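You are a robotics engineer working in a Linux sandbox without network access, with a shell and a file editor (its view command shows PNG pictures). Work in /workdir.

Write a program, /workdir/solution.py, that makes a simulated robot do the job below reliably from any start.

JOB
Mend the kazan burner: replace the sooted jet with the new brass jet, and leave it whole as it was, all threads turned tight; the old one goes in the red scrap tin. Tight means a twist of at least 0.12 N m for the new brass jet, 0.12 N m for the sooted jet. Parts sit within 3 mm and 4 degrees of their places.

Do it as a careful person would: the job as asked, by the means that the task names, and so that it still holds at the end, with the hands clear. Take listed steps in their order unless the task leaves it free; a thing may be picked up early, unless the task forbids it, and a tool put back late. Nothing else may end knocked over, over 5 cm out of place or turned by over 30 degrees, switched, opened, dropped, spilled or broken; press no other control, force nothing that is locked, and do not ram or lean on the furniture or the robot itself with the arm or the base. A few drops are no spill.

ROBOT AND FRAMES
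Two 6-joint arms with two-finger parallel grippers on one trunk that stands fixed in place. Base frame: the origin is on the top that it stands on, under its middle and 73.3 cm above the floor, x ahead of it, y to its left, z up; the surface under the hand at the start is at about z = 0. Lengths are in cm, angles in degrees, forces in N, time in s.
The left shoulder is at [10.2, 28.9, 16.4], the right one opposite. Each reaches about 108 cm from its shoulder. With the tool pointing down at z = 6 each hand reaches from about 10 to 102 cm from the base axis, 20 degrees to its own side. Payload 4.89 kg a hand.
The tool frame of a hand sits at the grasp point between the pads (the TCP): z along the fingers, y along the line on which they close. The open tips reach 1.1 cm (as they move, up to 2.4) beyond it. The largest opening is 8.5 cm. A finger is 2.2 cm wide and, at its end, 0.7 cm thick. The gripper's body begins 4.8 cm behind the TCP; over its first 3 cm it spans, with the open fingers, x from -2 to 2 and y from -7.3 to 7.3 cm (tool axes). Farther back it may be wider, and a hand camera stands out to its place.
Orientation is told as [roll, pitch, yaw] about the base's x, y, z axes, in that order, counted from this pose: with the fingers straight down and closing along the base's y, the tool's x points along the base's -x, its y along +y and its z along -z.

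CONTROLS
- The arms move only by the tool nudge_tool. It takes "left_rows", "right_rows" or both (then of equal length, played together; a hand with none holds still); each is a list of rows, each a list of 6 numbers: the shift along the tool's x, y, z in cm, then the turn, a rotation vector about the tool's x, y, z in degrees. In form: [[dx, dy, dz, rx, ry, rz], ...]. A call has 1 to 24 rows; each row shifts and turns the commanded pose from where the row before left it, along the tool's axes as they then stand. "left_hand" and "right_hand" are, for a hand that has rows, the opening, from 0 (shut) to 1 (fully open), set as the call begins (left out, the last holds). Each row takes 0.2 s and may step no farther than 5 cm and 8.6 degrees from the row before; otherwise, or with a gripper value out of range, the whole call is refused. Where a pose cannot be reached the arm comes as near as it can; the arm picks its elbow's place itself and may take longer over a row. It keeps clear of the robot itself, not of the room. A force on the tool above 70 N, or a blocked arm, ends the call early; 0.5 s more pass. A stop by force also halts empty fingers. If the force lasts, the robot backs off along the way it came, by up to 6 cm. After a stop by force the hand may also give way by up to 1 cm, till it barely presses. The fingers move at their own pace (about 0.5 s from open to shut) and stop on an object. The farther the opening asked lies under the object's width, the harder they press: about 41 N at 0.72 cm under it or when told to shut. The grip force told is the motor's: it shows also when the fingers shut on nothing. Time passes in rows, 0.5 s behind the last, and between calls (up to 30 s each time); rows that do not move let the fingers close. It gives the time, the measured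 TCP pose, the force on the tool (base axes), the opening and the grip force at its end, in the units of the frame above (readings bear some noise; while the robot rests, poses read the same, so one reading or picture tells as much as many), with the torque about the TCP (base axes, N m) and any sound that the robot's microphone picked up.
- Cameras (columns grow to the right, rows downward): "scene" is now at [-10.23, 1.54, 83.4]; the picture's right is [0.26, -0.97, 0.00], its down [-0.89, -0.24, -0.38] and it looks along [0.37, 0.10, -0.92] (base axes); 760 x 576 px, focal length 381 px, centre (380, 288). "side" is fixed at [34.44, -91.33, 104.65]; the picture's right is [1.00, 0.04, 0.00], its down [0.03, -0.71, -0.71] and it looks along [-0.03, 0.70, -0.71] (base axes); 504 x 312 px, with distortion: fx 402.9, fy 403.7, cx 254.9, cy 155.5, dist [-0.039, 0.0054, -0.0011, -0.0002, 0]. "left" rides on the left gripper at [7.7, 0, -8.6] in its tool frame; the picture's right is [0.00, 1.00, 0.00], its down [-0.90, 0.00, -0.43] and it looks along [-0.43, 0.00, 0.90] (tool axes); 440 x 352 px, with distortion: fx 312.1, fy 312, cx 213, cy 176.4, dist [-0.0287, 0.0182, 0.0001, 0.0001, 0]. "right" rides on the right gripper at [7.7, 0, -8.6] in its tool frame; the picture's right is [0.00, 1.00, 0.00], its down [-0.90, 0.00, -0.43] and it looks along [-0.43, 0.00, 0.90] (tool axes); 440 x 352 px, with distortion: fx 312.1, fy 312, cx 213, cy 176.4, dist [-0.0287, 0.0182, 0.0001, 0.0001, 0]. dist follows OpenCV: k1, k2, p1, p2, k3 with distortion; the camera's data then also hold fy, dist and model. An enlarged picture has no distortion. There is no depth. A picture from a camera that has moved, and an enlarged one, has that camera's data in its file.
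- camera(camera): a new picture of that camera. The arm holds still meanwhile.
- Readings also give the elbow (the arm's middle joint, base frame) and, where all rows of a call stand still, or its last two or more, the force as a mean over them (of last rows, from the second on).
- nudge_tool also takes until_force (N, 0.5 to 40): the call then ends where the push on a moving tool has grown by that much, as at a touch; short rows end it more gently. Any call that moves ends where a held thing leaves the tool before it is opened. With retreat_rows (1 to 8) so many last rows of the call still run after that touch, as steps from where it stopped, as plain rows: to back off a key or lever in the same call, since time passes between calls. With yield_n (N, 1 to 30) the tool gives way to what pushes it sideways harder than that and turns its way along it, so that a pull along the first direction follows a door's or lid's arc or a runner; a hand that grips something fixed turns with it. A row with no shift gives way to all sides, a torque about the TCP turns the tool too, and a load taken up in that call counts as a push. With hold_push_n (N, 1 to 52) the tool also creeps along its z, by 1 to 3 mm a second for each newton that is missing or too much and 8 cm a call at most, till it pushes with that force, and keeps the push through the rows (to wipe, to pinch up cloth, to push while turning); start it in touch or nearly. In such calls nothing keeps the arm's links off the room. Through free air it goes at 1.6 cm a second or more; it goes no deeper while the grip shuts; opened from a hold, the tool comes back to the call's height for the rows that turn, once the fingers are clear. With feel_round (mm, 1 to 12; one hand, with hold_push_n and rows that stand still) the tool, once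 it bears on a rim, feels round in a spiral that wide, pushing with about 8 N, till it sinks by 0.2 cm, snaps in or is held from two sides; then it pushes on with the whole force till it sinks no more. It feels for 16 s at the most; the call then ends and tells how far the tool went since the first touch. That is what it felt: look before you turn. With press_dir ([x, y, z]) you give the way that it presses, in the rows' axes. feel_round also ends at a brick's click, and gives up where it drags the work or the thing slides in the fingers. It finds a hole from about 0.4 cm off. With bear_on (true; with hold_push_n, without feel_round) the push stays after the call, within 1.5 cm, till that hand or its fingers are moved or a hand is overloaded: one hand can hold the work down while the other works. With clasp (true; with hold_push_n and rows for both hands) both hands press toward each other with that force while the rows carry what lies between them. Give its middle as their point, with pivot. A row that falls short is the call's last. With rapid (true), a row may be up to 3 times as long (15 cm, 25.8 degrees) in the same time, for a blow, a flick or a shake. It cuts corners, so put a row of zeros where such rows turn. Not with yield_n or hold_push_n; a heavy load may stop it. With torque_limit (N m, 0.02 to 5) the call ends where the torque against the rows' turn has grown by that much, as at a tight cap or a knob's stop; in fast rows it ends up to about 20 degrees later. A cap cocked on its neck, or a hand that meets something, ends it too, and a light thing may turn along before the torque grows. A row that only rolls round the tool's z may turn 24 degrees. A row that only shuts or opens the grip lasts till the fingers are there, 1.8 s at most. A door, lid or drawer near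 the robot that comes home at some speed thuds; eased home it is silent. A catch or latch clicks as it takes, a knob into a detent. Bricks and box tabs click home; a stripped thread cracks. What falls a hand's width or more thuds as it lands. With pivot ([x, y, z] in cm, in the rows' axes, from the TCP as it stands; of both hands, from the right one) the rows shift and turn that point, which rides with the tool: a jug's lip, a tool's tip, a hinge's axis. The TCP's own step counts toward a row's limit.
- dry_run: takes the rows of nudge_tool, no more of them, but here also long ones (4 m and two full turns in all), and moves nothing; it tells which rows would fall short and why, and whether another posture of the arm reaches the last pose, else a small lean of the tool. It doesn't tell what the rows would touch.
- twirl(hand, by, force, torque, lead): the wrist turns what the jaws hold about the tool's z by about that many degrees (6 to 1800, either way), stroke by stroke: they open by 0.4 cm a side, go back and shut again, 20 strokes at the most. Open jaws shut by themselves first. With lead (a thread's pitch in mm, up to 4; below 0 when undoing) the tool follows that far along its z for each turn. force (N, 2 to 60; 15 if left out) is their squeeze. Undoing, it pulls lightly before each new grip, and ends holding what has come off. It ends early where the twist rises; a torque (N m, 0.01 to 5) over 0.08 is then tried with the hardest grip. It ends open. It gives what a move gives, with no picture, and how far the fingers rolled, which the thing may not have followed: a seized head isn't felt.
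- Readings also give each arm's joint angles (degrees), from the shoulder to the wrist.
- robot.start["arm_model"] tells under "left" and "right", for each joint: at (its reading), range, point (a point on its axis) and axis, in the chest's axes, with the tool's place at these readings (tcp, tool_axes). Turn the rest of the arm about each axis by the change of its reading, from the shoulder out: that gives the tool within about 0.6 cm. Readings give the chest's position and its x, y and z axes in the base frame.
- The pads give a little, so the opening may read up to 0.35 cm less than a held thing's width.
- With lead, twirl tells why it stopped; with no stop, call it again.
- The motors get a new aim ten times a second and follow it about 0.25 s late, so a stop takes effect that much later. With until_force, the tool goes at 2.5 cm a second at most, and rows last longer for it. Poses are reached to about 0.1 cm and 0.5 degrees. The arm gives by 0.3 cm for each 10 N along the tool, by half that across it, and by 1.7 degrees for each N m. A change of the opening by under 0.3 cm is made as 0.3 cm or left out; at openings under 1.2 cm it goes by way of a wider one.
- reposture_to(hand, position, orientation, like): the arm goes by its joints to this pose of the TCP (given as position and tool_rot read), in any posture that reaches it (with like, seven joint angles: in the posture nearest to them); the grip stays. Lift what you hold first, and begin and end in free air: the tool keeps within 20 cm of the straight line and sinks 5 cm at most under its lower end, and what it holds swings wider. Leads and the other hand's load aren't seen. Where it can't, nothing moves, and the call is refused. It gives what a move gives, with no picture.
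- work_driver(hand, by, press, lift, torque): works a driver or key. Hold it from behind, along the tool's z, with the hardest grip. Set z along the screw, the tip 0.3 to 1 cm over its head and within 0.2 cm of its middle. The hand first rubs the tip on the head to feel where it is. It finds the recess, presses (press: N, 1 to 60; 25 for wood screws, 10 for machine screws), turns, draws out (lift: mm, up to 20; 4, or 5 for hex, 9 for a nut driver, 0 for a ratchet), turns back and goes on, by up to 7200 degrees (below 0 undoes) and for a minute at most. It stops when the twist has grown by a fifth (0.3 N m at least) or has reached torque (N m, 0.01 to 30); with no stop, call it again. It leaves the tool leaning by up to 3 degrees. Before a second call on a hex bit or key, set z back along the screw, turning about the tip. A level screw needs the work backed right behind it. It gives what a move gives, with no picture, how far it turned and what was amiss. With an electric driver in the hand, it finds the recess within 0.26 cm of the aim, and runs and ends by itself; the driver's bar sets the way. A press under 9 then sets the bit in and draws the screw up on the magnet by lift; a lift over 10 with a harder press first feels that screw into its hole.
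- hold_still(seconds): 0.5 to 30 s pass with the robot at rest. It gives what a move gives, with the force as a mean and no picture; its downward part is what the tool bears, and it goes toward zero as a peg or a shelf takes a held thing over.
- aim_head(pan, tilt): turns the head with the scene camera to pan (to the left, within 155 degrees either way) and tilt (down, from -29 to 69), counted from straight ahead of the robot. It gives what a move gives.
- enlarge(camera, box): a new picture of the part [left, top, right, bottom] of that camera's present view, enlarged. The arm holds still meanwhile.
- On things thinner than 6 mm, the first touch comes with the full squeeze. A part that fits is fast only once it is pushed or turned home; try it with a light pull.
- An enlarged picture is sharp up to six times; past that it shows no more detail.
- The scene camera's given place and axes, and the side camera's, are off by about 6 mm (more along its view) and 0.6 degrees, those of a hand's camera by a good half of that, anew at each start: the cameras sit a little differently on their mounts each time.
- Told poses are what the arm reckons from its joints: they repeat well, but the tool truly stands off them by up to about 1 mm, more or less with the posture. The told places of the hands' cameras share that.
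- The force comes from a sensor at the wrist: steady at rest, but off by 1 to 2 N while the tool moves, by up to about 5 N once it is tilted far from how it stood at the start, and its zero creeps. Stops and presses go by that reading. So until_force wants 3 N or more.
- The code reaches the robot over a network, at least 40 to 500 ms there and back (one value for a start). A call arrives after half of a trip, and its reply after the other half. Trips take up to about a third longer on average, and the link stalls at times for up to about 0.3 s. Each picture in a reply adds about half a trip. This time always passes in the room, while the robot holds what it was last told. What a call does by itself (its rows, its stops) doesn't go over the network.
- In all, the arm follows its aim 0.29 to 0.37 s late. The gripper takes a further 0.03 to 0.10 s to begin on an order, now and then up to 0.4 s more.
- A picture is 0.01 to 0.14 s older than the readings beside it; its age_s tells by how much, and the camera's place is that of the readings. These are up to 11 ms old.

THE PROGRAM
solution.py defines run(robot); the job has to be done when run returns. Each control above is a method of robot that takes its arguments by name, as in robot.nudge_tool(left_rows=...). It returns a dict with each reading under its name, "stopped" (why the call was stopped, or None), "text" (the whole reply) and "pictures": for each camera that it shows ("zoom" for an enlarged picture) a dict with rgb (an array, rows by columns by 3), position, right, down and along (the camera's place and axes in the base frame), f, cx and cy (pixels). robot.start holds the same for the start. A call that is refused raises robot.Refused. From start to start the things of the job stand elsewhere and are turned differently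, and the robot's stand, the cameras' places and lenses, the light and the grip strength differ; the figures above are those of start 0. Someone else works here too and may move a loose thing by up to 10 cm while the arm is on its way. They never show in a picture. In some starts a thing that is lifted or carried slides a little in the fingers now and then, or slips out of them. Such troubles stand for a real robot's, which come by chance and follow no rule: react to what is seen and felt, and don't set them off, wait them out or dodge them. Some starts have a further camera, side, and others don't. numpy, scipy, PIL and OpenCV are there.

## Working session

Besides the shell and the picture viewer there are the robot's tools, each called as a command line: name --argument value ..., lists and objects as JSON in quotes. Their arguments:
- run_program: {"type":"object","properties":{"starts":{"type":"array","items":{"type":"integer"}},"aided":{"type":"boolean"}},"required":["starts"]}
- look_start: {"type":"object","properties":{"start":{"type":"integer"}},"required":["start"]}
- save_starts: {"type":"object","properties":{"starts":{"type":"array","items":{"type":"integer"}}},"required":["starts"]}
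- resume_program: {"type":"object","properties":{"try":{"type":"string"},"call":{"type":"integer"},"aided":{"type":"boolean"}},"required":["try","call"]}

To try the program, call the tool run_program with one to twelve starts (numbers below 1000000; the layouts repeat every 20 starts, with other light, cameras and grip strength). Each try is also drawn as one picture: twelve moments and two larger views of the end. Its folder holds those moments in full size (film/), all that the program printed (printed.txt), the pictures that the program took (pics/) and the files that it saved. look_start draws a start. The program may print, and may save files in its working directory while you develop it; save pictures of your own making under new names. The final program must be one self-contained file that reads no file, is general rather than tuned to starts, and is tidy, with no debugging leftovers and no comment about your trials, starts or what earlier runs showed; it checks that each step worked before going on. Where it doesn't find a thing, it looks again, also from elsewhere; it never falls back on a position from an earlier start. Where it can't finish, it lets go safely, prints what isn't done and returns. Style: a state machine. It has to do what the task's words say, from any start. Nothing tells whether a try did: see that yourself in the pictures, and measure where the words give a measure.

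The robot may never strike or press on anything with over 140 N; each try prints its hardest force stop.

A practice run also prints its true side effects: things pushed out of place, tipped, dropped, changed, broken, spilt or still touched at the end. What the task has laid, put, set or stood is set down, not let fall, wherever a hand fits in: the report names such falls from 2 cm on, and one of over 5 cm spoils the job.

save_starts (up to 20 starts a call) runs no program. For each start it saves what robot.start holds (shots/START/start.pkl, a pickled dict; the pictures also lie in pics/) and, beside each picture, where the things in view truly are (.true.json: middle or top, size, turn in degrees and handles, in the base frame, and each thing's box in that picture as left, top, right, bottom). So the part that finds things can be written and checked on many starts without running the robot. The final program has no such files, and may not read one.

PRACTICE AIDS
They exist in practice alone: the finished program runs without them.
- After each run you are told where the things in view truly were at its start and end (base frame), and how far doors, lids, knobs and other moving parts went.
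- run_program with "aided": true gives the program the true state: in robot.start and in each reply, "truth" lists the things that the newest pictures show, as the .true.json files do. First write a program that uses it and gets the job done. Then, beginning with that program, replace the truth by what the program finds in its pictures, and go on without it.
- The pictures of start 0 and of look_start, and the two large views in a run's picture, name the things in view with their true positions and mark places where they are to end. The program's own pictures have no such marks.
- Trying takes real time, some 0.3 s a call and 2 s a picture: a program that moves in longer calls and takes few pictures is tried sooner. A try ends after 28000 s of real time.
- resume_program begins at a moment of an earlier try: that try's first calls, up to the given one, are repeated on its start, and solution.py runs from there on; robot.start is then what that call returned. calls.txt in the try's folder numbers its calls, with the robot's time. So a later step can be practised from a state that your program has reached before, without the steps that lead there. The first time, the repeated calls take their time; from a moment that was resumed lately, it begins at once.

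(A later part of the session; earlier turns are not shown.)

```bash
cd /workdir && wc -l src/*.py dev/hook.py dev/off.py && cat src/s1_geom.py src/s2_models.py
```

```text
  256 src/s1_geom.py
  108 src/s2_models.py
  271 src/s3_vision.py
  157 src/s4_arm.py
  259 src/s5_plan.py
  133 src/s6_eyes.py
  308 src/s7_job.py
   81 dev/hook.py
   35 dev/off.py
 1608 total
"""Mends the kazan burner: strips it, swaps the sooted jet for the brass one and builds it up again.

The left arm does the work and its hand camera does the looking. Every thing is found by fitting
its model to pictures, before it is taken and again after it is put down, and the next step is
always chosen from what was last seen. Lengths are in cm, angles in degrees, forces in N.
"""
import functools
import itertools
from collections import Counter, namedtuple

import cv2
import numpy as np
from scipy import ndimage
from scipy.spatial.transform import Rotation

# ------------------------------------------------------------------------------------ geometry

X, Y, Z = np.eye(3)
DOWN = np.diag([-1.0, 1.0, -1.0])


def length(v):
    return np.linalg.norm(v, axis=-1)


def unit(v):
    return v / np.maximum(length(v), 1e-9)[..., None]


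def turn(vector):
    """Rotation matrix of a rotation vector in degrees."""
    return Rotation.from_rotvec(vector, degrees=True).as_matrix()


def turn_vector(matrix):
    return Rotation.from_matrix(matrix).as_rotvec(degrees=True)


def lean_vector(axis):
    """The least rotation that takes the upward direction to this axis."""
    side = np.cross(Z, axis)
    angle = np.degrees(np.arctan2(length(side), axis[2]))
    return angle * (unit(side) if length(side) > 1e-6 else Y)


def bearing(v):
    return np.degrees(np.arctan2(v[1], v[0]))


def heading(angle):
    return np.array([np.cos(np.radians(angle)), np.sin(np.radians(angle)), 0.0])


def wrapped(angle, period=360.0):
    return (angle + period / 2) % period - period / 2


def step_up(value, edge, softness):
    """A soft step from 0 to 1 at the edge."""
    return 0.5 + 0.5 * np.tanh((value - edge) / softness)


def cheapest(options):
    """Pairs of cost and option by rising cost, without those that cannot be had."""
    return sorted((pair for pair in options if np.isfinite(pair[0])), key=lambda pair: pair[0])


class Pose:
    def __init__(self, p=(0, 0, 0), R=np.eye(3)):
        self.p, self.R = np.array(p, float), np.array(R, float)

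    def __matmul__(self, other):
        return Pose(self.world(other.p), self.R @ other.R)

    def __add__(self, shift):
        return Pose(self.p + shift, self.R)

    def inverse(self):
        return Pose(-self.p @ self.R, self.R.T)

    def world(self, points):
        return points @ self.R.T + self.p

    def local(self, points):
        return (points - self.p) @ self.R

    def turned(self, vector, about):
        return Pose(about + turn(vector) @ (self.p - about), turn(vector) @ self.R)

    @property
    def axis(self):
        return self.R[:, 2]

    @property
    def tilt(self):
        return np.degrees(np.arccos(np.clip(self.R[2, 2], -1, 1)))

    @property
    def yaw(self):
        return bearing((turn(-lean_vector(self.axis)) @ self.R)[:, 0])


def along(start, end, spacing):
    """Evenly spread points between two points, the ends left out."""
    count = max(1, int(np.ceil(length(end - start) / spacing)))
    return start + np.outer((np.arange(count) + 0.5) / count, end - start)


def lattice(low, high, step):
    return np.moveaxis(np.mgrid[tuple(slice(a, b, float(step)) for a, b in zip(low, high))], 0, -1)


def box(r0, r1, z0, z1):
    return [(r0, z0), (r1, z0), (r1, z1), (r0, z1)]


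class Outline:
    """A counter-clockwise polygon in (r, z), with its signed distance kept as a raster."""
    STEP, MARGIN = 0.05, 3.0

    def __init__(self, corners):
        self.corners = np.array(corners, float)
        self.sides = list(zip(self.corners, np.roll(self.corners, -1, 0)))
        self.normals = np.array([unit(np.array([b[1] - a[1], a[0] - b[0]])) for a, b in self.sides])
        self.low = self.corners.min(0) - self.MARGIN
        columns, rows = ((self.corners.max(0) + self.MARGIN - self.low) / self.STEP).astype(int)
        inside = np.zeros((rows, columns), np.uint8)
        cv2.fillPoly(inside, [np.int32((self.corners - self.low) / self.STEP * 16)], 1, shift=4)
        to_in, to_out = (cv2.distanceTransform(m, cv2.DIST_L2, 5) for m in (1 - inside, inside))
        self.raster = (to_in - to_out + inside) * self.STEP

    def distance(self, r, z):
        u, v = (r - self.low[0]) / self.STEP, (z - self.low[1]) / self.STEP
        i, j = np.clip(u, 0, self.raster.shape[1] - 1), np.clip(v, 0, self.raster.shape[0] - 1)
        near = self.raster[(j + 0.5).astype(int), (i + 0.5).astype(int)]
        return near + np.hypot(u - i, v - j) * self.STEP

    def rim(self, spacing):
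        return np.vstack([self.corners] + [along(a, b, spacing) for a, b in self.sides])


class Turned:
    """An outline swept round the z axis. Corners at r = -1 close it across the axis."""
    FACETS = 48

    def __init__(self, corners, spacing=0.5):
        self.outline, self.spacing = Outline(corners), spacing

    def distance(self, p):
        return self.outline.distance(np.hypot(p[..., 0], p[..., 1]), p[..., 2])

    def skin(self):
        return np.array([r * heading(a) + z * Z for r, z in self.outline.rim(self.spacing) if r > 0
                         for a in np.linspace(0, 360, int(6.3 * r / self.spacing) + 2)[1:]])

    def edges(self):
        """Rows of point, tangent, the normals of the two faces that meet there, and sharpness."""
        outline, half = self.outline, 180 / self.FACETS
        for angle in np.arange(self.FACETS) * 2 * half:
            def spun(v, offset=0.0):
                return v[0] * heading(angle + offset) + v[1] * Z
            for k, (a, b) in enumerate(outline.sides):
                before, normal = outline.normals[k - 1], outline.normals[k]
                if a[0] > 0:
                    yield (spun(a), heading(angle + 90), spun(before), spun(normal),
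                           before @ normal < 0.8)
                if normal[0] > 0.3:
                    for point in along(a, b, 0.25):
                        yield spun(point), unit(spun(b - a)), spun(normal, -half), spun(normal, half), False


class Slabs:
    """An outline given a thickness, standing upright at each of some bearings."""

    def __init__(self, corners, thickness, bearings=(0,), spacing=0.5):
        self.outline, self.half, self.spacing = Outline(corners), thickness / 2, spacing
        self.frames = [turn(angle * Z) for angle in bearings]

    def distance(self, p):
        nearest = np.inf
        for frame in self.frames:
            q = p @ frame
            a, b = self.outline.distance(q[..., 0], q[..., 2]), np.abs(q[..., 1]) - self.half
            nearest = np.minimum(nearest, np.where((a > 0) & (b > 0), np.hypot(a, b), np.maximum(a, b)))
        return nearest

    def skin(self):
        low, high = self.outline.corners.min(0), self.outline.corners.max(0)
        face = np.mgrid[low[0]:high[0]:self.spacing, low[1]:high[1]:self.spacing].reshape(2, -1).T
        face = face[self.outline.distance(*face.T) < -self.spacing / 3]
        across = np.linspace(-self.half, self.half, int(2 * self.half / self.spacing) + 2)
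        points = [(r, y, z) for r, z in self.outline.rim(self.spacing) for y in across]
        points += [(r, y, z) for r, z in face for y in (-self.half, self.half)]
        return np.vstack([np.array(points) @ frame.T for frame in self.frames])

    def edges(self):
        for frame in self.frames:
            plane, across = frame[:, [0, 2]], frame[:, 1]
            normals = self.outline.normals @ plane.T
            for k, (a, b) in enumerate(np.array(self.outline.sides) @ plane.T):
                for face, point in itertools.product((across, -across), along(a, b, 0.6)):
                    yield point + self.half * face, unit(b - a), face, normals[k], True
                for point in along(a - self.half * across, a + self.half * across, 0.6):
                    yield point, across, normals[k - 1], normals[k], True


class Shape:
    """A solid made of pieces: its distance field, points on its skin, and its edges."""

    def __init__(self, *pieces):
        self.pieces = pieces
        skins = [piece.skin() for piece in pieces]
        self.skin = np.vstack(skins)
        self.grain = np.repeat([piece.spacing for piece in pieces], [len(s) for s in skins])
        self.middle = (self.skin.min(0) + self.skin.max(0)) / 2 * Z
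        self.radius = length(self.skin - self.middle).max()

    def distance(self, p):
        return np.min([piece.distance(p) for piece in self.pieces], axis=0)

    def edges(self):
        rows = [row for piece in self.pieces for row in piece.edges()]
        return [np.array(column) for column in zip(*rows)]

    def core(self):
        """Points spread through the inside."""
        points = np.random.default_rng(0).uniform(self.skin.min(0), self.skin.max(0), (6000, 3))
        return points[self.distance(points) < -0.12][:120]


class Body(namedtuple('Body', 'shape pose')):
    """A shape at a pose."""

    @property
    def middle(self):
        return self.pose.world(self.shape.middle)

    @property
    def skin(self):
        return self.pose.world(self.shape.skin)

    def distance(self, points):
        """Exact near the body, and a lower bound far from it."""
        distance = length(points - self.middle) - self.shape.radius
        near = distance < 4
        if near.any():
            distance[near] = self.shape.distance(self.pose.local(points[near]))
        return distance


def nearest(bodies, points):
    """Distance of each point from the nearest of the bodies."""
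    return np.min([np.full(points.shape[:-1], np.inf)] + [b.distance(points) for b in bodies], axis=0)


# -------------------------------------------------------------------------------------- models

def tip_reach(opening):
    """How far the fingertips stand beyond the TCP."""
    return np.interp(opening, [0, 1.3, 3.5, 4.5, 6, 8.5], [2.42, 2.45, 2.31, 2.19, 1.9, 1.09])


@functools.lru_cache(maxsize=None)
def hand_shape(opening):
    """The gripper with its camera and the wrist behind it, in the tool frame."""
    y, tip, both = opening / 2, tip_reach(opening), (90, 270)
    knee = -6.2 - 0.3 * opening
    finger = [(y, tip - 4.2), (y + 1.35, tip - 4.2), (y + 1.35, tip - 0.7), (y + 0.7, tip - 0.55),
              (y + 0.7, tip), (y, tip)]
    links = [(0.5, -9), (6.4, knee - 0.9), (6.9, knee + 0.6), (y + 3, tip - 4.4), (y + 1.3, tip - 4.1),
             (y, tip - 4.1), (0.5, -4.8)]
    return Shape(Slabs(finger, 2.2, both, 0.45), Slabs(links, 3.8, both, 0.9),
                 Slabs(box(0, 4.2, -10, -4.8), 4.0, both, 1.6),
                 Slabs([(3, -12.8), (8.6, -11.4), (9.9, -9.9), (8.3, -8.1), (6.5, -9)], 2.8, spacing=1.0),
                 Slabs(box(-5.3, -3, -12.3, -8.1), 3.6, spacing=1.2),
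                 Turned([(-1, -30), (4.6, -30), (4.6, -17), (3.9, -16), (3.9, -9.8), (-1, -9.8)], 2.5))


class Grip(namedtuple('Grip', 'tool opening width lean')):
    """The tool's pose in a thing's frame, the opening to come with and the width to end at."""


def grips(radius, height, depth, width, slack, leans=(0,), pitch=15):
    """Grips that close along a radius, at a point which the fingertips pass by the depth."""
    found = []
    for angle, lean, flip in itertools.product(range(0, 360, pitch), leans, (0, 180)):
        axes = turn((angle - 90) * Z) @ turn(lean * Y) @ DOWN @ turn(flip * Z)
        point = radius * heading(angle) + height * Z + (depth - tip_reach(width)) * axes[:, 2]
        if radius or angle < 180 or lean % 180:
            found.append(Grip(Pose(point, axes), round(width + slack, 1), width, abs(lean)))
    return found


class Model:
    """What is known of a kind of thing. Its frame is at the middle of its foot, z along its axis.

    seat is the height of its foot on the burner. rests are the tilts at which it lies on a table, and
    halfway is the tilt at which it is laid down when it cannot be set upright in one go. symmetry is
    the turn about its axis that leaves it as it was (0 for any), and a reversible thing is the same
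    either way up. play is how far a fitted pose may be from a pose of rest and still be taken for it.
    """

    def __init__(self, name, shape, colour, seat=None, holds=(), rests=(0, 180), halfway=None, symmetry=0,
                 reversible=False, play=0.26):
        self.name, self.shape, self.colour, self.seat, self.grips = name, shape, colour, seat, holds
        self.rests, self.halfway, self.symmetry, self.reversible, self.play = rests, halfway, symmetry, reversible, play

    def resting(self, place, axes):
        """The pose with these axes that lies on the table with its middle over the place."""
        middle = axes @ self.shape.middle
        return Pose((place[0] - middle[0], place[1] - middle[1], -(self.shape.skin @ axes[2]).min()), axes)

    def overturned(self, pose):
        across = unit(np.cross(pose.axis, Z)) if 20 < pose.tilt < 160 else pose.R[:, 0]
        return pose.turned(180 * across, pose.world(self.shape.middle))


BASE = Shape(
    Slabs(box(-8.3, 8.3, 0, 0.6), 16.6, spacing=0.8),
    Slabs([(7.75, 0.6), (9.85, 0.6), (9.85, 13.1), (9.65, 13.1), (9.2, 11.8), (7.75, 11.8)], 0.8,
          (45, 135, 225, 315)),
    Turned([(-1, 0.6), (3.3, 0.6), (3.3, 1.3), (3, 1.5), (3, 3), (1.85, 3), (1.85, 4.3), (1.55, 4.6),
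            (0.4, 4.6), (0.4, 5.5), (-1, 5.5)]),
    Slabs(box(3, 9.6, 1, 2.6), 1.6),
    Slabs(box(9.6, 11.2, 0.7, 2.9), 2.2))
PIPE_NUT = np.array([10.3, 0, 2.4])

RING = Model(
    'support ring',
    Shape(Turned(box(7.97, 9.17, 0, 1)),
          Slabs([(7.97, 1), (9.05, 1), (9.05, 3.4), (3.6, 2.3), (3.6, 1.9)], 0.5, (0, 90, 180, 270))),
    'dark', 11.8, grips(6.35, 2.1, 1.25, 5.45, 1.4, (0, -15, 15), 90), symmetry=90)
CAP = Model(
    'flame cap',
    Shape(Turned([(1.8, 0.7), (3.5, 0.7), (3.5, 0), (3.9, 0), (4.2, 0.3), (4.2, 0.7), (5.3, 0.7), (5.3, 0.95),
                  (3.5, 1.22), (1.8, 1.3)])),
    'dark', 11.1, grips(3.37, 0.8, 0.62, 3.88, 1.2))
FLAME_RING = Model(
    'flame ring',
    Shape(Turned([(4.3, 0), (4.87, 0), (5, 0.15), (5, 1.65), (4.87, 1.8), (4.3, 1.8)])),
    'brass', 10.0, grips(4.58, 1.5, 0.52, 0.84, 1.5), rests=(0, 90), reversible=True)
HEAD = Model(
    'burner head',
    Shape(Turned([(1.97, 0), (2.7, 0), (2.7, 6.2), (5.4, 6.2), (5.58, 6.6), (5.54, 7.8), (5.25, 7.8), (5.1, 7),
                  (1.97, 7)])),
    'grey', 3.0,
    grips(3.58, 7, 1.7, 3.88, 1.4) + grips(0, 2.2, 1.3, 5.4, 1.8, (115, 125, 140, 180)),
    rests=(0, 65.5, 180), halfway=65.5)
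JET = Shape(Turned([(0.5, 0), (1.19, 0), (1.19, 1.85), (0.7, 2.1), (0.4, 3), (0.12, 3), (0.12, 2.5),
                    (-1, 2.5), (-1, 1.2), (0.5, 1.2)], 0.3))
JET_GRIPS = (grips(0, 1.1, 0.7, 2.35, 1.4) + grips(0, 1.2, 0.3, 2.35, 1.6, (45,))
             + grips(0, 1.0, 0.75, 2.35, 1.6, (90,)) + grips(0, 1.0, 0.55, 2.35, 1.6, (70, 110)))
NEW_JET = Model('new brass jet', JET, 'brass', 4.6, JET_GRIPS, rests=(0, 90), halfway=90, play=0.33)
OLD_JET = Model('sooted jet', JET, 'grey', 4.6, JET_GRIPS, rests=(0, 90), halfway=90, play=0.33)
TIN = Model(
    'scrap tin',
    Shape(Slabs(box(5.15, 5.42, 0.5, 2.5), 7.6, (0, 180)), Slabs(box(4.15, 4.42, 0.5, 2.5), 9.6, (90, 270)),
          Slabs(box(-5, 5, 0, 0.4), 8)),
    'red', rests=(0,), symmetry=180, play=1.0)
TIN_FLOOR = 0.4
STACK = [HEAD, FLAME_RING, CAP, RING]
```

```bash
cd /workdir && cat src/s3_vision.py
```

```text
# -------------------------------------------------------------------------------------- vision

def log_colour(rgb):
    """Redness, blueness and brightness, in which light and colour cast only add a constant."""
    r, g, b = cv2.split(np.log(cv2.GaussianBlur(np.float32(rgb), (0, 0), 1.1) + 6))
    return np.dstack([r - g, b - g, (r + g + b) / 3])


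def commonest_colour(colours, start=None):
    """The peak of the colours' spread, or the peak nearest to a given colour."""
    colours = colours[::3, ::3].reshape(-1, 3)
    if start is None:
        counts, red, blue = np.histogram2d(*colours[:, :2].T, 60, [(-0.6, 0.6)] * 2)
        i, j = np.unravel_index(ndimage.gaussian_filter(counts, 1).argmax(), counts.shape)
        start = np.array([red[i], blue[j], 0])
    near = length(colours[:, :2] - start[:2]) < 0.05
    return np.median(colours[near], 0) if near.mean() > 0.08 else start


def camera_pose(picture):
    axes = np.column_stack([picture[key] for key in ('right', 'down', 'along')])
    return Pose(picture['position'], Rotation.from_matrix(axes).as_matrix())


class Eye:
    """What is learnt about the hand camera: the error of its mount, the shift between what it sees
    and what the fingers feel, and the table's colour."""
    DOUBT = np.array([0.4] * 3 + [np.radians(0.4)] * 3)

    def __init__(self):
        self.error, self.shift, self.table = np.zeros(6), np.zeros(3), None

    def corrected(self, told):
        return told @ Pose(self.error[:3], turn(np.degrees(self.error[3:]))) + self.shift


class View:
    """An undistorted picture, with the camera's place and the hand that may be in it."""

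    def __init__(self, picture, eye, hand):
        self.told, self.eye, self.hand = camera_pose(picture), eye, hand
        self.focus, self.centre = picture['f'], np.array([picture['cx'], picture['cy']])
        self.size = np.array(picture['rgb'].shape[1::-1])
        self.tone = cv2.GaussianBlur(np.sqrt(np.float32(picture['rgb']) + 4), (0, 0), 1.0)
        colours = log_colour(picture['rgb'])
        table = commonest_colour(colours, eye.table)
        if eye.table is None:
            eye.table = table
        red, blue, light = cv2.split(np.float32(colours - table))
        plain = np.maximum(step_up(-red, 0.06, 0.02), step_up(blue, 0.13, 0.03)) * step_up(-red, -0.2, 0.05)
        green = step_up(-red - blue / 2, 0.24, 0.05)
        self.share = {
            'table': step_up(-np.hypot(red / 0.06, blue / 0.13), -1, 0.25) * step_up(light, -1.1, 0.2),
            'brass': step_up(-blue, 0.19, 0.05) * step_up(-red, -0.35, 0.05),
            'red': step_up(red + blue, 0.3, 0.08),
            'grey': plain * (1 - green) * step_up(light - blue, -1.3, 0.25),
            'dark': np.maximum(plain * step_up(blue - light, 0.5, 0.2), step_up(-light, 1.2, 0.15)) * (1 - green)}

    @property
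    def camera(self):
        return self.eye.corrected(self.told)

    def project(self, points):
        """Pixels of points, and the pixels that a centimetre spans at each."""
        local = self.camera.local(points)
        scale = self.focus / np.maximum(local[..., 2], 1)
        return local[..., :2] * scale[..., None] + self.centre, scale

    def rays(self, pixels):
        flat = (pixels - self.centre) / self.focus
        return np.column_stack([flat, np.ones(len(flat))]) @ self.camera.R.T

    def holds(self, pixels, margin=0):
        return ((pixels >= margin) & (pixels <= self.size - 1 - margin)).all(-1)

    def read(self, image, points):
        """The image's values where the points show, and 0 for points outside the picture."""
        pixels = self.project(points)[0]
        u, v = np.moveaxis(np.clip(pixels + 0.5, 0, self.size - 1).astype(int), -1, 0)
        return image[v, u] * self.holds(pixels)

    def uncovered(self, bodies, margin):
        """1 at the pixels that show neither these bodies nor the hand."""
        mask = np.ones(self.size[::-1], np.uint8)
        for body in [self.hand, *bodies]:
            ahead = self.camera.local(body.skin)[:, 2] > 7
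            pixels, scale = self.project(body.skin[ahead])
            for pixel, size in zip(pixels, scale * (0.5 * body.shape.grain[ahead] + margin)):
                cv2.circle(mask, (int(pixel[0]), int(pixel[1])), int(size + 1), 0, -1)
        return mask

    def visible_edges(self, body, others):
        """The body's edges in sight: points, tangents, outward directions, and which are its contour."""
        points, tangents, first, second, sharp = body.shape.edges
        sight = unit(body.pose.local(self.camera.p) - points)
        a, b = (first * sight).sum(1) > 0, (second * sight).sum(1) > 0
        keep = np.flatnonzero((a != b) | (a & sharp))
        keep = keep[self.holds(self.project(body.pose.world(points[keep]))[0], 6)]
        outward = unit(first[keep] + second[keep])
        lines = (points[keep] + 0.08 * outward)[:, None] + sight[keep, None] * np.linspace(-10.65, 10.65, 72)[:, None]
        behind, before = (half.min(1) > 0 for half in np.split(body.shape.distance(lines), 2, axis=1))
        keep, outward, contour = keep[before], outward[before], (behind & (a != b)[keep])[before]
        start, way = body.pose.world(points[keep, None]), sight[keep, None] @ body.pose.R.T
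        clear = nearest(others, start + way * np.arange(0.4, 14, 0.4)[:, None]).min(1) > 0.02
        last = np.minimum(np.arange(4, 15, 0.5), length(start - self.camera.p))[..., None]
        clear &= self.hand.distance(self.camera.p - way * last).min(1) > 0.15
        return points[keep][clear], tangents[keep][clear], outward[clear], contour[clear]

    def match(self, edges, pose, colour, reach):
        """Seeks each edge across itself. Gives the points, the planes they were seen in, and how clearly."""
        points, tangents, outward, contour = edges
        points = pose.world(points)
        pixels, scale = self.project(points)
        run = unit(self.project(points + 0.01 * tangents @ pose.R.T)[0] - pixels)
        across = run[:, ::-1] * [1, -1]
        across *= np.where(((self.project(points + 0.01 * outward @ pose.R.T)[0] - pixels) * across).sum(1) < 0,
                           -1, 1)[:, None]
        spread, side = max(reach * scale.mean(), 1.2), int(np.clip(0.14 * scale.mean(), 2, 5))
        taps = np.arange(-int(2.5 * spread) - side - 1, int(2.5 * spread) + side + 2)
        lines = np.float32(pixels[:, None] + taps[:, None] * across[:, None])
        tone, share = (cv2.remap(image, lines, None, cv2.INTER_LINEAR, borderMode=cv2.BORDER_REPLICATE)
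                       for image in (self.tone, self.share[colour]))
        contrast = length(np.gradient(tone, axis=1))[:, side:-side]
        inside, outside, taps = share[:, :-2 * side], share[:, 2 * side:], taps[side:-side]
        fitting = inside * np.where(contour[:, None], 1 - 0.6 * outside, 0.4 * outside)
        peak = (contrast >= np.roll(contrast, 1, 1)) & (contrast >= np.roll(contrast, -1, 1))
        clarity = peak * fitting * np.tanh(contrast / 0.3)
        best = (clarity * np.sqrt(contrast) * np.exp(-0.5 * (taps / spread) ** 2))[:, 1:-1].argmax(1) + 1
        rows = np.arange(len(best))
        before, top, after = (contrast[rows, best + k] for k in (-1, 0, 1))
        offset = taps[best] + np.clip(0.5 * (after - before) / np.maximum(2 * top - before - after, 1e-6), -1, 1)
        seen = pixels + offset[:, None] * across
        return points, unit(np.cross(self.rays(seen), self.rays(seen + run))), clarity[rows, best], scale


Sighting = namedtuple('Sighting', 'pose agreement support')


def fit(model, pose, views, others, reach=0.6, level=False, calibrate=False):
    """Draws a model's edges onto those in the pictures.

    With level, its height and tilt stay as they are. With calibrate, the camera's mount is solved too.
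    agreement is the share of its contour that was found; support counts its inner edges as well.
    """
    eye, edges = views[0].eye, None
    agreement = support = 0.0
    for count, scope in enumerate(np.geomspace(reach, 0.06, 9)):
        body = Body(model.shape, pose)
        if count in (0, 3, 6):
            edges = [view.visible_edges(body, others) for view in views]
        rows, misses, weights, found, contour = [], [], [], [], []
        for view, visible in zip(views, edges):
            if len(visible[0]) < 8:
                continue
            points, planes, clarity, scale = view.match(visible, pose, model.colour, scope)
            camera = view.camera
            miss = (planes * (points - camera.p)).sum(1)
            rows.append(np.hstack([planes, np.cross(points - body.middle, planes), -planes @ camera.R,
                                   -np.cross(points - camera.p, planes) @ camera.R]))
            misses.append(miss)
            blur = 0.04 + 0.5 / scale
            weights.append(clarity / (1 + (miss / np.maximum(scope, blur)) ** 2) / blur ** 2)
            found.append(np.minimum(1, 3 * clarity) * np.exp(-0.5 * (miss / (1.5 * blur)) ** 2))
            contour.append(visible[3])
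        if not rows:
            return Sighting(pose, 0.0, 0.0)
        rows, misses, weights, found, contour = map(np.concatenate, (rows, misses, weights, found, contour))
        agreement, support = found[contour].sum() / max(contour.sum(), 20), found.mean()
        stiffness = np.diag([1.0] * 3 + [30.0] * 3 + list(30 / eye.DOUBT ** 2 if calibrate else [1e12] * 6))
        if level:
            stiffness[[2, 3, 4], [2, 3, 4]] = 1e12
        if not model.symmetry:
            stiffness[3:6, 3:6] += 1e9 * np.outer(pose.axis, pose.axis)
        pull = np.concatenate([np.zeros(6), eye.error * calibrate])
        change = -np.linalg.solve(rows.T @ (rows * weights[:, None]) + stiffness,
                                  rows.T @ (weights * misses) + stiffness @ pull)
        pose = pose.turned(np.degrees(change[3:6]), body.middle) + change[:3]
        if calibrate:
            eye.error = eye.error + change[6:]
    return Sighting(pose, agreement, support)


class FreeSpace:
    """The space over the table that was seen to hold nothing but the known things, in cubes of 1 cm."""
    LOW, HIGH = np.array([-10, -70, 0]), np.array([100, 100, 29])

    def __init__(self, views, bodies):
        cubes = lattice(self.LOW, self.HIGH, 1)
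        clear = np.any([view.read(view.share['table'] * view.uncovered([], 0.1), cubes) > 0.5 for view in views], 0)
        floor = ndimage.binary_opening(clear[:, :, 0], np.ones((3, 3))) | (nearest(bodies, cubes[:, :, 0]) < 2)
        patches = ndimage.label(floor)[0]
        floor = patches == np.bincount(patches[floor]).argmax()
        holes = ndimage.label(~floor)[0]
        floor |= np.bincount(holes.ravel())[holes] < 50
        self.floor = ndimage.distance_transform_edt(floor) - ndimage.distance_transform_edt(~floor)
        self.space = ndimage.distance_transform_edt(clear | floor[:, :, None]) - 0.5
        self.walls = cubes[floor, 0].max(0)[:2]

    def index(self, points):
        return tuple(np.moveaxis(np.clip(points - self.LOW + 0.5, 0, self.HIGH - self.LOW - 1).astype(int), -1, 0))

    def bare(self, points):
        """How far places lie within the bare table, below 0 outside it."""
        return self.floor[self.index(points)[:2]]

    def room(self, points):
        """Distance from what else stands on the table, and from the walls that may rise behind it."""
        clutter = np.maximum(self.space[self.index(points)], points[..., 2] - self.HIGH[2])
        return np.minimum(clutter, (self.walls - points[..., :2]).min(-1))


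class Cloud:
    """How strongly the pictures say that a colour fills each small cube of a box of space."""

    def __init__(self, colour, views, bodies, free, low, high):
        self.low, self.step = np.array(low, float), min(0.5, (high[0] - low[0]) / 40)
        cubes = lattice(low, high, self.step)
        total, count = 0.0, 0.0
        for view in views:
            usable = view.uncovered(bodies, 0.15)
            if free is not None:
                rays = view.rays(np.mgrid[:view.size[1], :view.size[0]][::-1].reshape(2, -1).T)
                ground = view.camera.p - rays * (view.camera.p[2] / np.minimum(rays[:, 2:], -0.01))
                usable = usable * (free.bare(ground).reshape(usable.shape) > 0)
            vote = np.where(usable, 2 * view.share[colour] - 1, -view.share['table'])
            total, count = total + view.read(vote, cubes), count + view.read(usable, cubes)
        self.value = total / np.maximum(count, np.clip(0.6 * len(views), 1.5, 2.5))
        likely = self.value > 0
        self.value[likely] -= 2 * (nearest(bodies, cubes[likely]) < -0.1)
        self.value[cubes[..., 2] < 0] = -1
        self.seeds = cubes[self.value > max(0.2, 0.6 * self.value.max())]

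    def score(self, shape, places, axes):
        points = places[:, None] + np.einsum('nij,kj->nki', axes, shape.core)
        cubes = np.clip((points - self.low) / self.step + 0.5, 0, np.array(self.value.shape) - 1).astype(int)
        return self.value[cubes[..., 0], cubes[..., 1], cubes[..., 2]].mean(1)

    def poses(self, model, attitudes=None, height=None, wanted=3):
        """The best few poses of a model: in any attitude, or in given ones at a given foot height."""
        if not len(self.seeds):
            return []
        shape, random, count = model.shape, np.random.default_rng(1), 15000
        if attitudes is None:
            axes = turn(random.normal(0, 50, (count, 3)) * [1, 1, 3])
            freedom = np.ones(3), np.ones(3)
        else:
            axes = turn(random.uniform(0, 360, (count, 1)) * Z) @ turn(attitudes * Y)
            freedom = X + Y, Z
        inner = np.einsum('nij,nj->ni', axes, shape.core[random.integers(len(shape.core), size=count)])
        places = self.seeds[random.integers(len(self.seeds), size=count)] - inner
        if attitudes is not None:
            places[:, 2] = height
        best = np.argsort(-self.score(shape, places, axes))[:60]
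        places, axes = places[best], axes[best]
        for size in np.geomspace(2.4, 0.3, 10) * self.step:
            jitter = random.normal(0, size, (len(best), 30, 2, 3)) * freedom
            jitter[:, 0] = 0
            new_axes = turn(jitter[:, :, 1].reshape(-1, 3) * 45 / shape.radius) @ np.repeat(axes, 30, 0)
            new_places = ((places + axes @ shape.middle)[:, None] + jitter[:, :, 0]).reshape(-1, 3)
            new_places -= new_axes @ shape.middle
            scores = self.score(shape, new_places, new_axes).reshape(-1, 30)
            best = scores.argmax(1) + 30 * np.arange(len(scores))
            places, axes, scores = new_places[best], new_axes[best], scores.max(1)
        chosen = []
        for k in np.argsort(-scores):
            pose = Pose(places[k], axes[k])
            if scores[k] > 0.15 and all(length(pose.p - c.p) > 3 * self.step or pose.axis @ c.axis < 0.93 for c in chosen):
                chosen.append(pose)
        return chosen[:wanted]
```

```bash
cd /workdir && cat src/s4_arm.py
```

```text
# ----------------------------------------------------------------------------------------- arm

TOUCHED, TWISTED, LOST, BLOCKED, SHORT = 'touched', 'twisted', 'lost', 'blocked', 'short'
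Posture = namedtuple('Posture', 'pan twist links')


class Arm:
    """One arm: its readings, its reach, and its motions through absolute poses."""
    UPPER_ARM, FOREARM, WRIST, HAND = 42.5, 39.2, 10.0, 24.2
    LINK_RADIUS, NEAREST, TWIST_LIMIT = 5.5, 27.0, 168.0
    ROWS, ROW_TURN = 24, 8.0

    def __init__(self, robot, side):
        self.robot, self.side, self.reading = robot, side, robot.start
        model = robot.start['arm_model'][side]
        chest = Pose(robot.start['chest position'], np.array(robot.start['chest axes']).T)
        joints = chest.world(np.array(model['point']))
        self.root = joints[0]
        self.offset = (joints[6] - joints[0]) @ chest.R @ model['axis'][1]

    def read(self, name):
        return np.array(self.reading[f'{self.side}_{name}'], float)

    @property
    def tool(self):
        return Pose(self.read('position'),
                    Rotation.from_euler('xyz', self.read('tool_rot'), degrees=True).as_matrix() @ DOWN)

    @property
    def opening(self):
        return float(self.read('grip_width'))

    def posture(self, tool):
        """Shoulder pan, wrist twist and points along the outer links, or None out of reach."""
        wrist = tool.p - self.HAND * tool.axis
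        away = length((wrist - self.root)[:2])
        pan = bearing(wrist - self.root) - np.degrees(np.arcsin(np.clip(self.offset / away, -1, 1)))
        ahead, aside = heading(pan), heading(pan + 90)
        link = unit(np.cross(tool.axis, aside))
        knuckle = wrist - self.WRIST * link
        forward, upward = (knuckle - self.root) @ ahead, (knuckle - self.root) @ Z
        span = np.hypot(forward, upward)
        if (min(away, length((tool.p - self.root)[:2])) < self.NEAREST - 8 * (tool.p[2] > 25)
                or abs(tool.axis @ aside) > 0.95 or not 16 < span < self.UPPER_ARM + self.FOREARM - 1):
            return None
        rise = np.arctan2(upward, forward) + np.arccos(
            (self.UPPER_ARM ** 2 + span ** 2 - self.FOREARM ** 2) / (2 * self.UPPER_ARM * span))
        elbow = self.root + self.UPPER_ARM * (np.cos(rise) * ahead + np.sin(rise) * Z)
        twist = np.degrees(np.arctan2(np.cross(link, tool.R[:, 0]) @ tool.axis, -link @ tool.R[:, 0]))
        joint = knuckle - self.offset * aside
        return Posture(pan, twist, np.vstack([wrist, knuckle, (knuckle + joint) / 2, joint, along(joint, elbow, 8)]))

    def attitude(self, tool):
        """The tool's lean and its spin, counted so that the wrist never winds past its stop."""
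        lean = lean_vector(-tool.axis)
        spin = bearing((turn(-lean) @ tool.R @ DOWN)[:, 0])
        posture = self.posture(tool)
        middle = posture.pan + posture.twist if posture else bearing(tool.p - self.root)
        return np.append(lean[:2], middle + wrapped(spin - middle))

    def blend(self, start, end, step, swing):
        """Poses on an arc round the shoulder from start to end, about a step and a swing apart at most."""
        first, last = (np.array([bearing(pose.p - self.root), length((pose.p - self.root)[:2]), pose.p[2],
                                 *self.attitude(pose)]) for pose in (start, end))
        change = last - first
        way = length(change[:3] * [np.radians(max(first[1], last[1])), 1, 1])
        count = max(1, int(np.ceil(max(way / step, length(change[3:]) / swing))))
        return [Pose(self.root * [1, 1, 0] + away * heading(angle) + height * Z,
                     turn([x, y, 0]) @ turn(spin * Z) @ DOWN)
                for angle, away, height, x, y, spin in np.linspace(first, last, count + 1)]

    def rows(self, poses, step, swing):
        """Rows from the present pose through the poses. None among them is a pause."""
        rows, here = [], self.tool
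        for pose in poses:
            if pose is None:
                rows.append([0.0] * 6)
                continue
            shift, vector = pose.p - here.p, turn_vector(here.R.T @ pose.R)
            count = max(1, int(np.ceil(max(length(shift) / step, length(vector) / swing) - 1e-6)))
            for k in range(count):
                axes = here.R @ turn(vector * k / count)
                rows.append([*map(float, shift @ axes / count), *map(float, vector / count)])
            here = pose
        return rows

    def play(self, rows, opening=None, **options):
        """Plays rows and tells why they stopped, or None."""
        if opening is not None:
            options[f'{self.side}_hand'] = min(1.0, opening / 8.5)
        for first in range(0, len(rows), self.ROWS):
            self.reading = self.robot.nudge_tool(**{f'{self.side}_rows': rows[first:first + self.ROWS]}, **options)
            reason = self.reading['stopped']
            if reason:
                kinds = (('left the tool', LOST), ('torque', TWISTED), ('as much as was asked', TOUCHED))
                return next((kind for words, kind in kinds if words in reason), BLOCKED)
        return None

    def follow(self, poses, step, opening=None, **options):
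        """Moves through the poses and tells why it did not get to the last, or None."""
        stop = self.play(self.rows(poses, step, self.ROW_TURN), opening, **options)
        end = [pose for pose in poses if pose is not None][-1]
        missed = length(self.tool.p - end.p) > 1.0 or length(turn_vector(self.tool.R.T @ end.R)) > 4
        return stop or (SHORT if missed else None)

    def settle(self, pose):
        """Takes out what is left of the error after a longer move."""
        return self.follow([pose, None], 1.0)

    def rise(self, by, to=0, opening=None):
        """Goes straight up by a distance, and to a height at least."""
        self.follow([self.tool + max(by, to - self.tool.p[2]) * Z], 2.0, opening)

    def set_fingers(self, opening):
        self.play([[0.0] * 6] * 2, opening)
        return self.opening

    def reaches(self, poses):
        """Asks the robot whether it can pass through these poses."""
        stops = [self.tool, *poses]
        path = [pose for a, b in zip(stops, stops[1:]) for pose in self.blend(a, b, 40, 70)[1:]]
        rows = self.rows(path, 100, 180)[:self.ROWS]
        return 'fall short' not in self.robot.dry_run(**{f'{self.side}_rows': rows})['text']

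    def twirl(self, **options):
        self.reading = self.robot.twirl(hand=self.side, **options)
        return self.reading['stopped'] or ''


class HandCamera:
    """The camera on an arm's gripper."""

    def __init__(self, arm):
        picture = arm.robot.start['pictures'][arm.side]
        self.arm, self.eye = arm, Eye()
        self.focus, self.centre = picture['f'], np.array([picture['cx'], picture['cy']])
        self.size = np.array(picture['rgb'].shape[1::-1])
        self.mount = arm.tool.inverse() @ camera_pose(picture)

    def aimed(self, point, distance, yaw, back, aside):
        """The tool pose that looks at a point from above, slanted back and aside by these angles."""
        axes = turn(yaw * Z) @ turn(-back * Y) @ turn(aside * X) @ np.column_stack([Y, X, -Z])
        return Pose(point - distance * axes[:, 2], axes) @ self.mount.inverse()

    def shoot(self, point=None, radius=None):
        """A view of all that the camera sees, or enlarged round a point."""
        low, high = np.zeros(2), self.size
        if point is not None:
            local = (self.arm.tool @ self.mount).local(point)
            middle = self.centre + self.focus * local[:2] / local[2]
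            half = max(self.focus * radius / local[2], 30) * self.size / self.size[1]
            low, high = np.clip(middle - half, 0, self.size - 60), np.clip(middle + half, 60, self.size)
        reply = self.arm.robot.enlarge(camera=self.arm.side, box=[int(v) for v in (*low, *high)])
        hand = Body(hand_shape(round(self.arm.opening, 1)), self.arm.tool)
        return View(reply['pictures']['zoom'], self.eye, hand)
```

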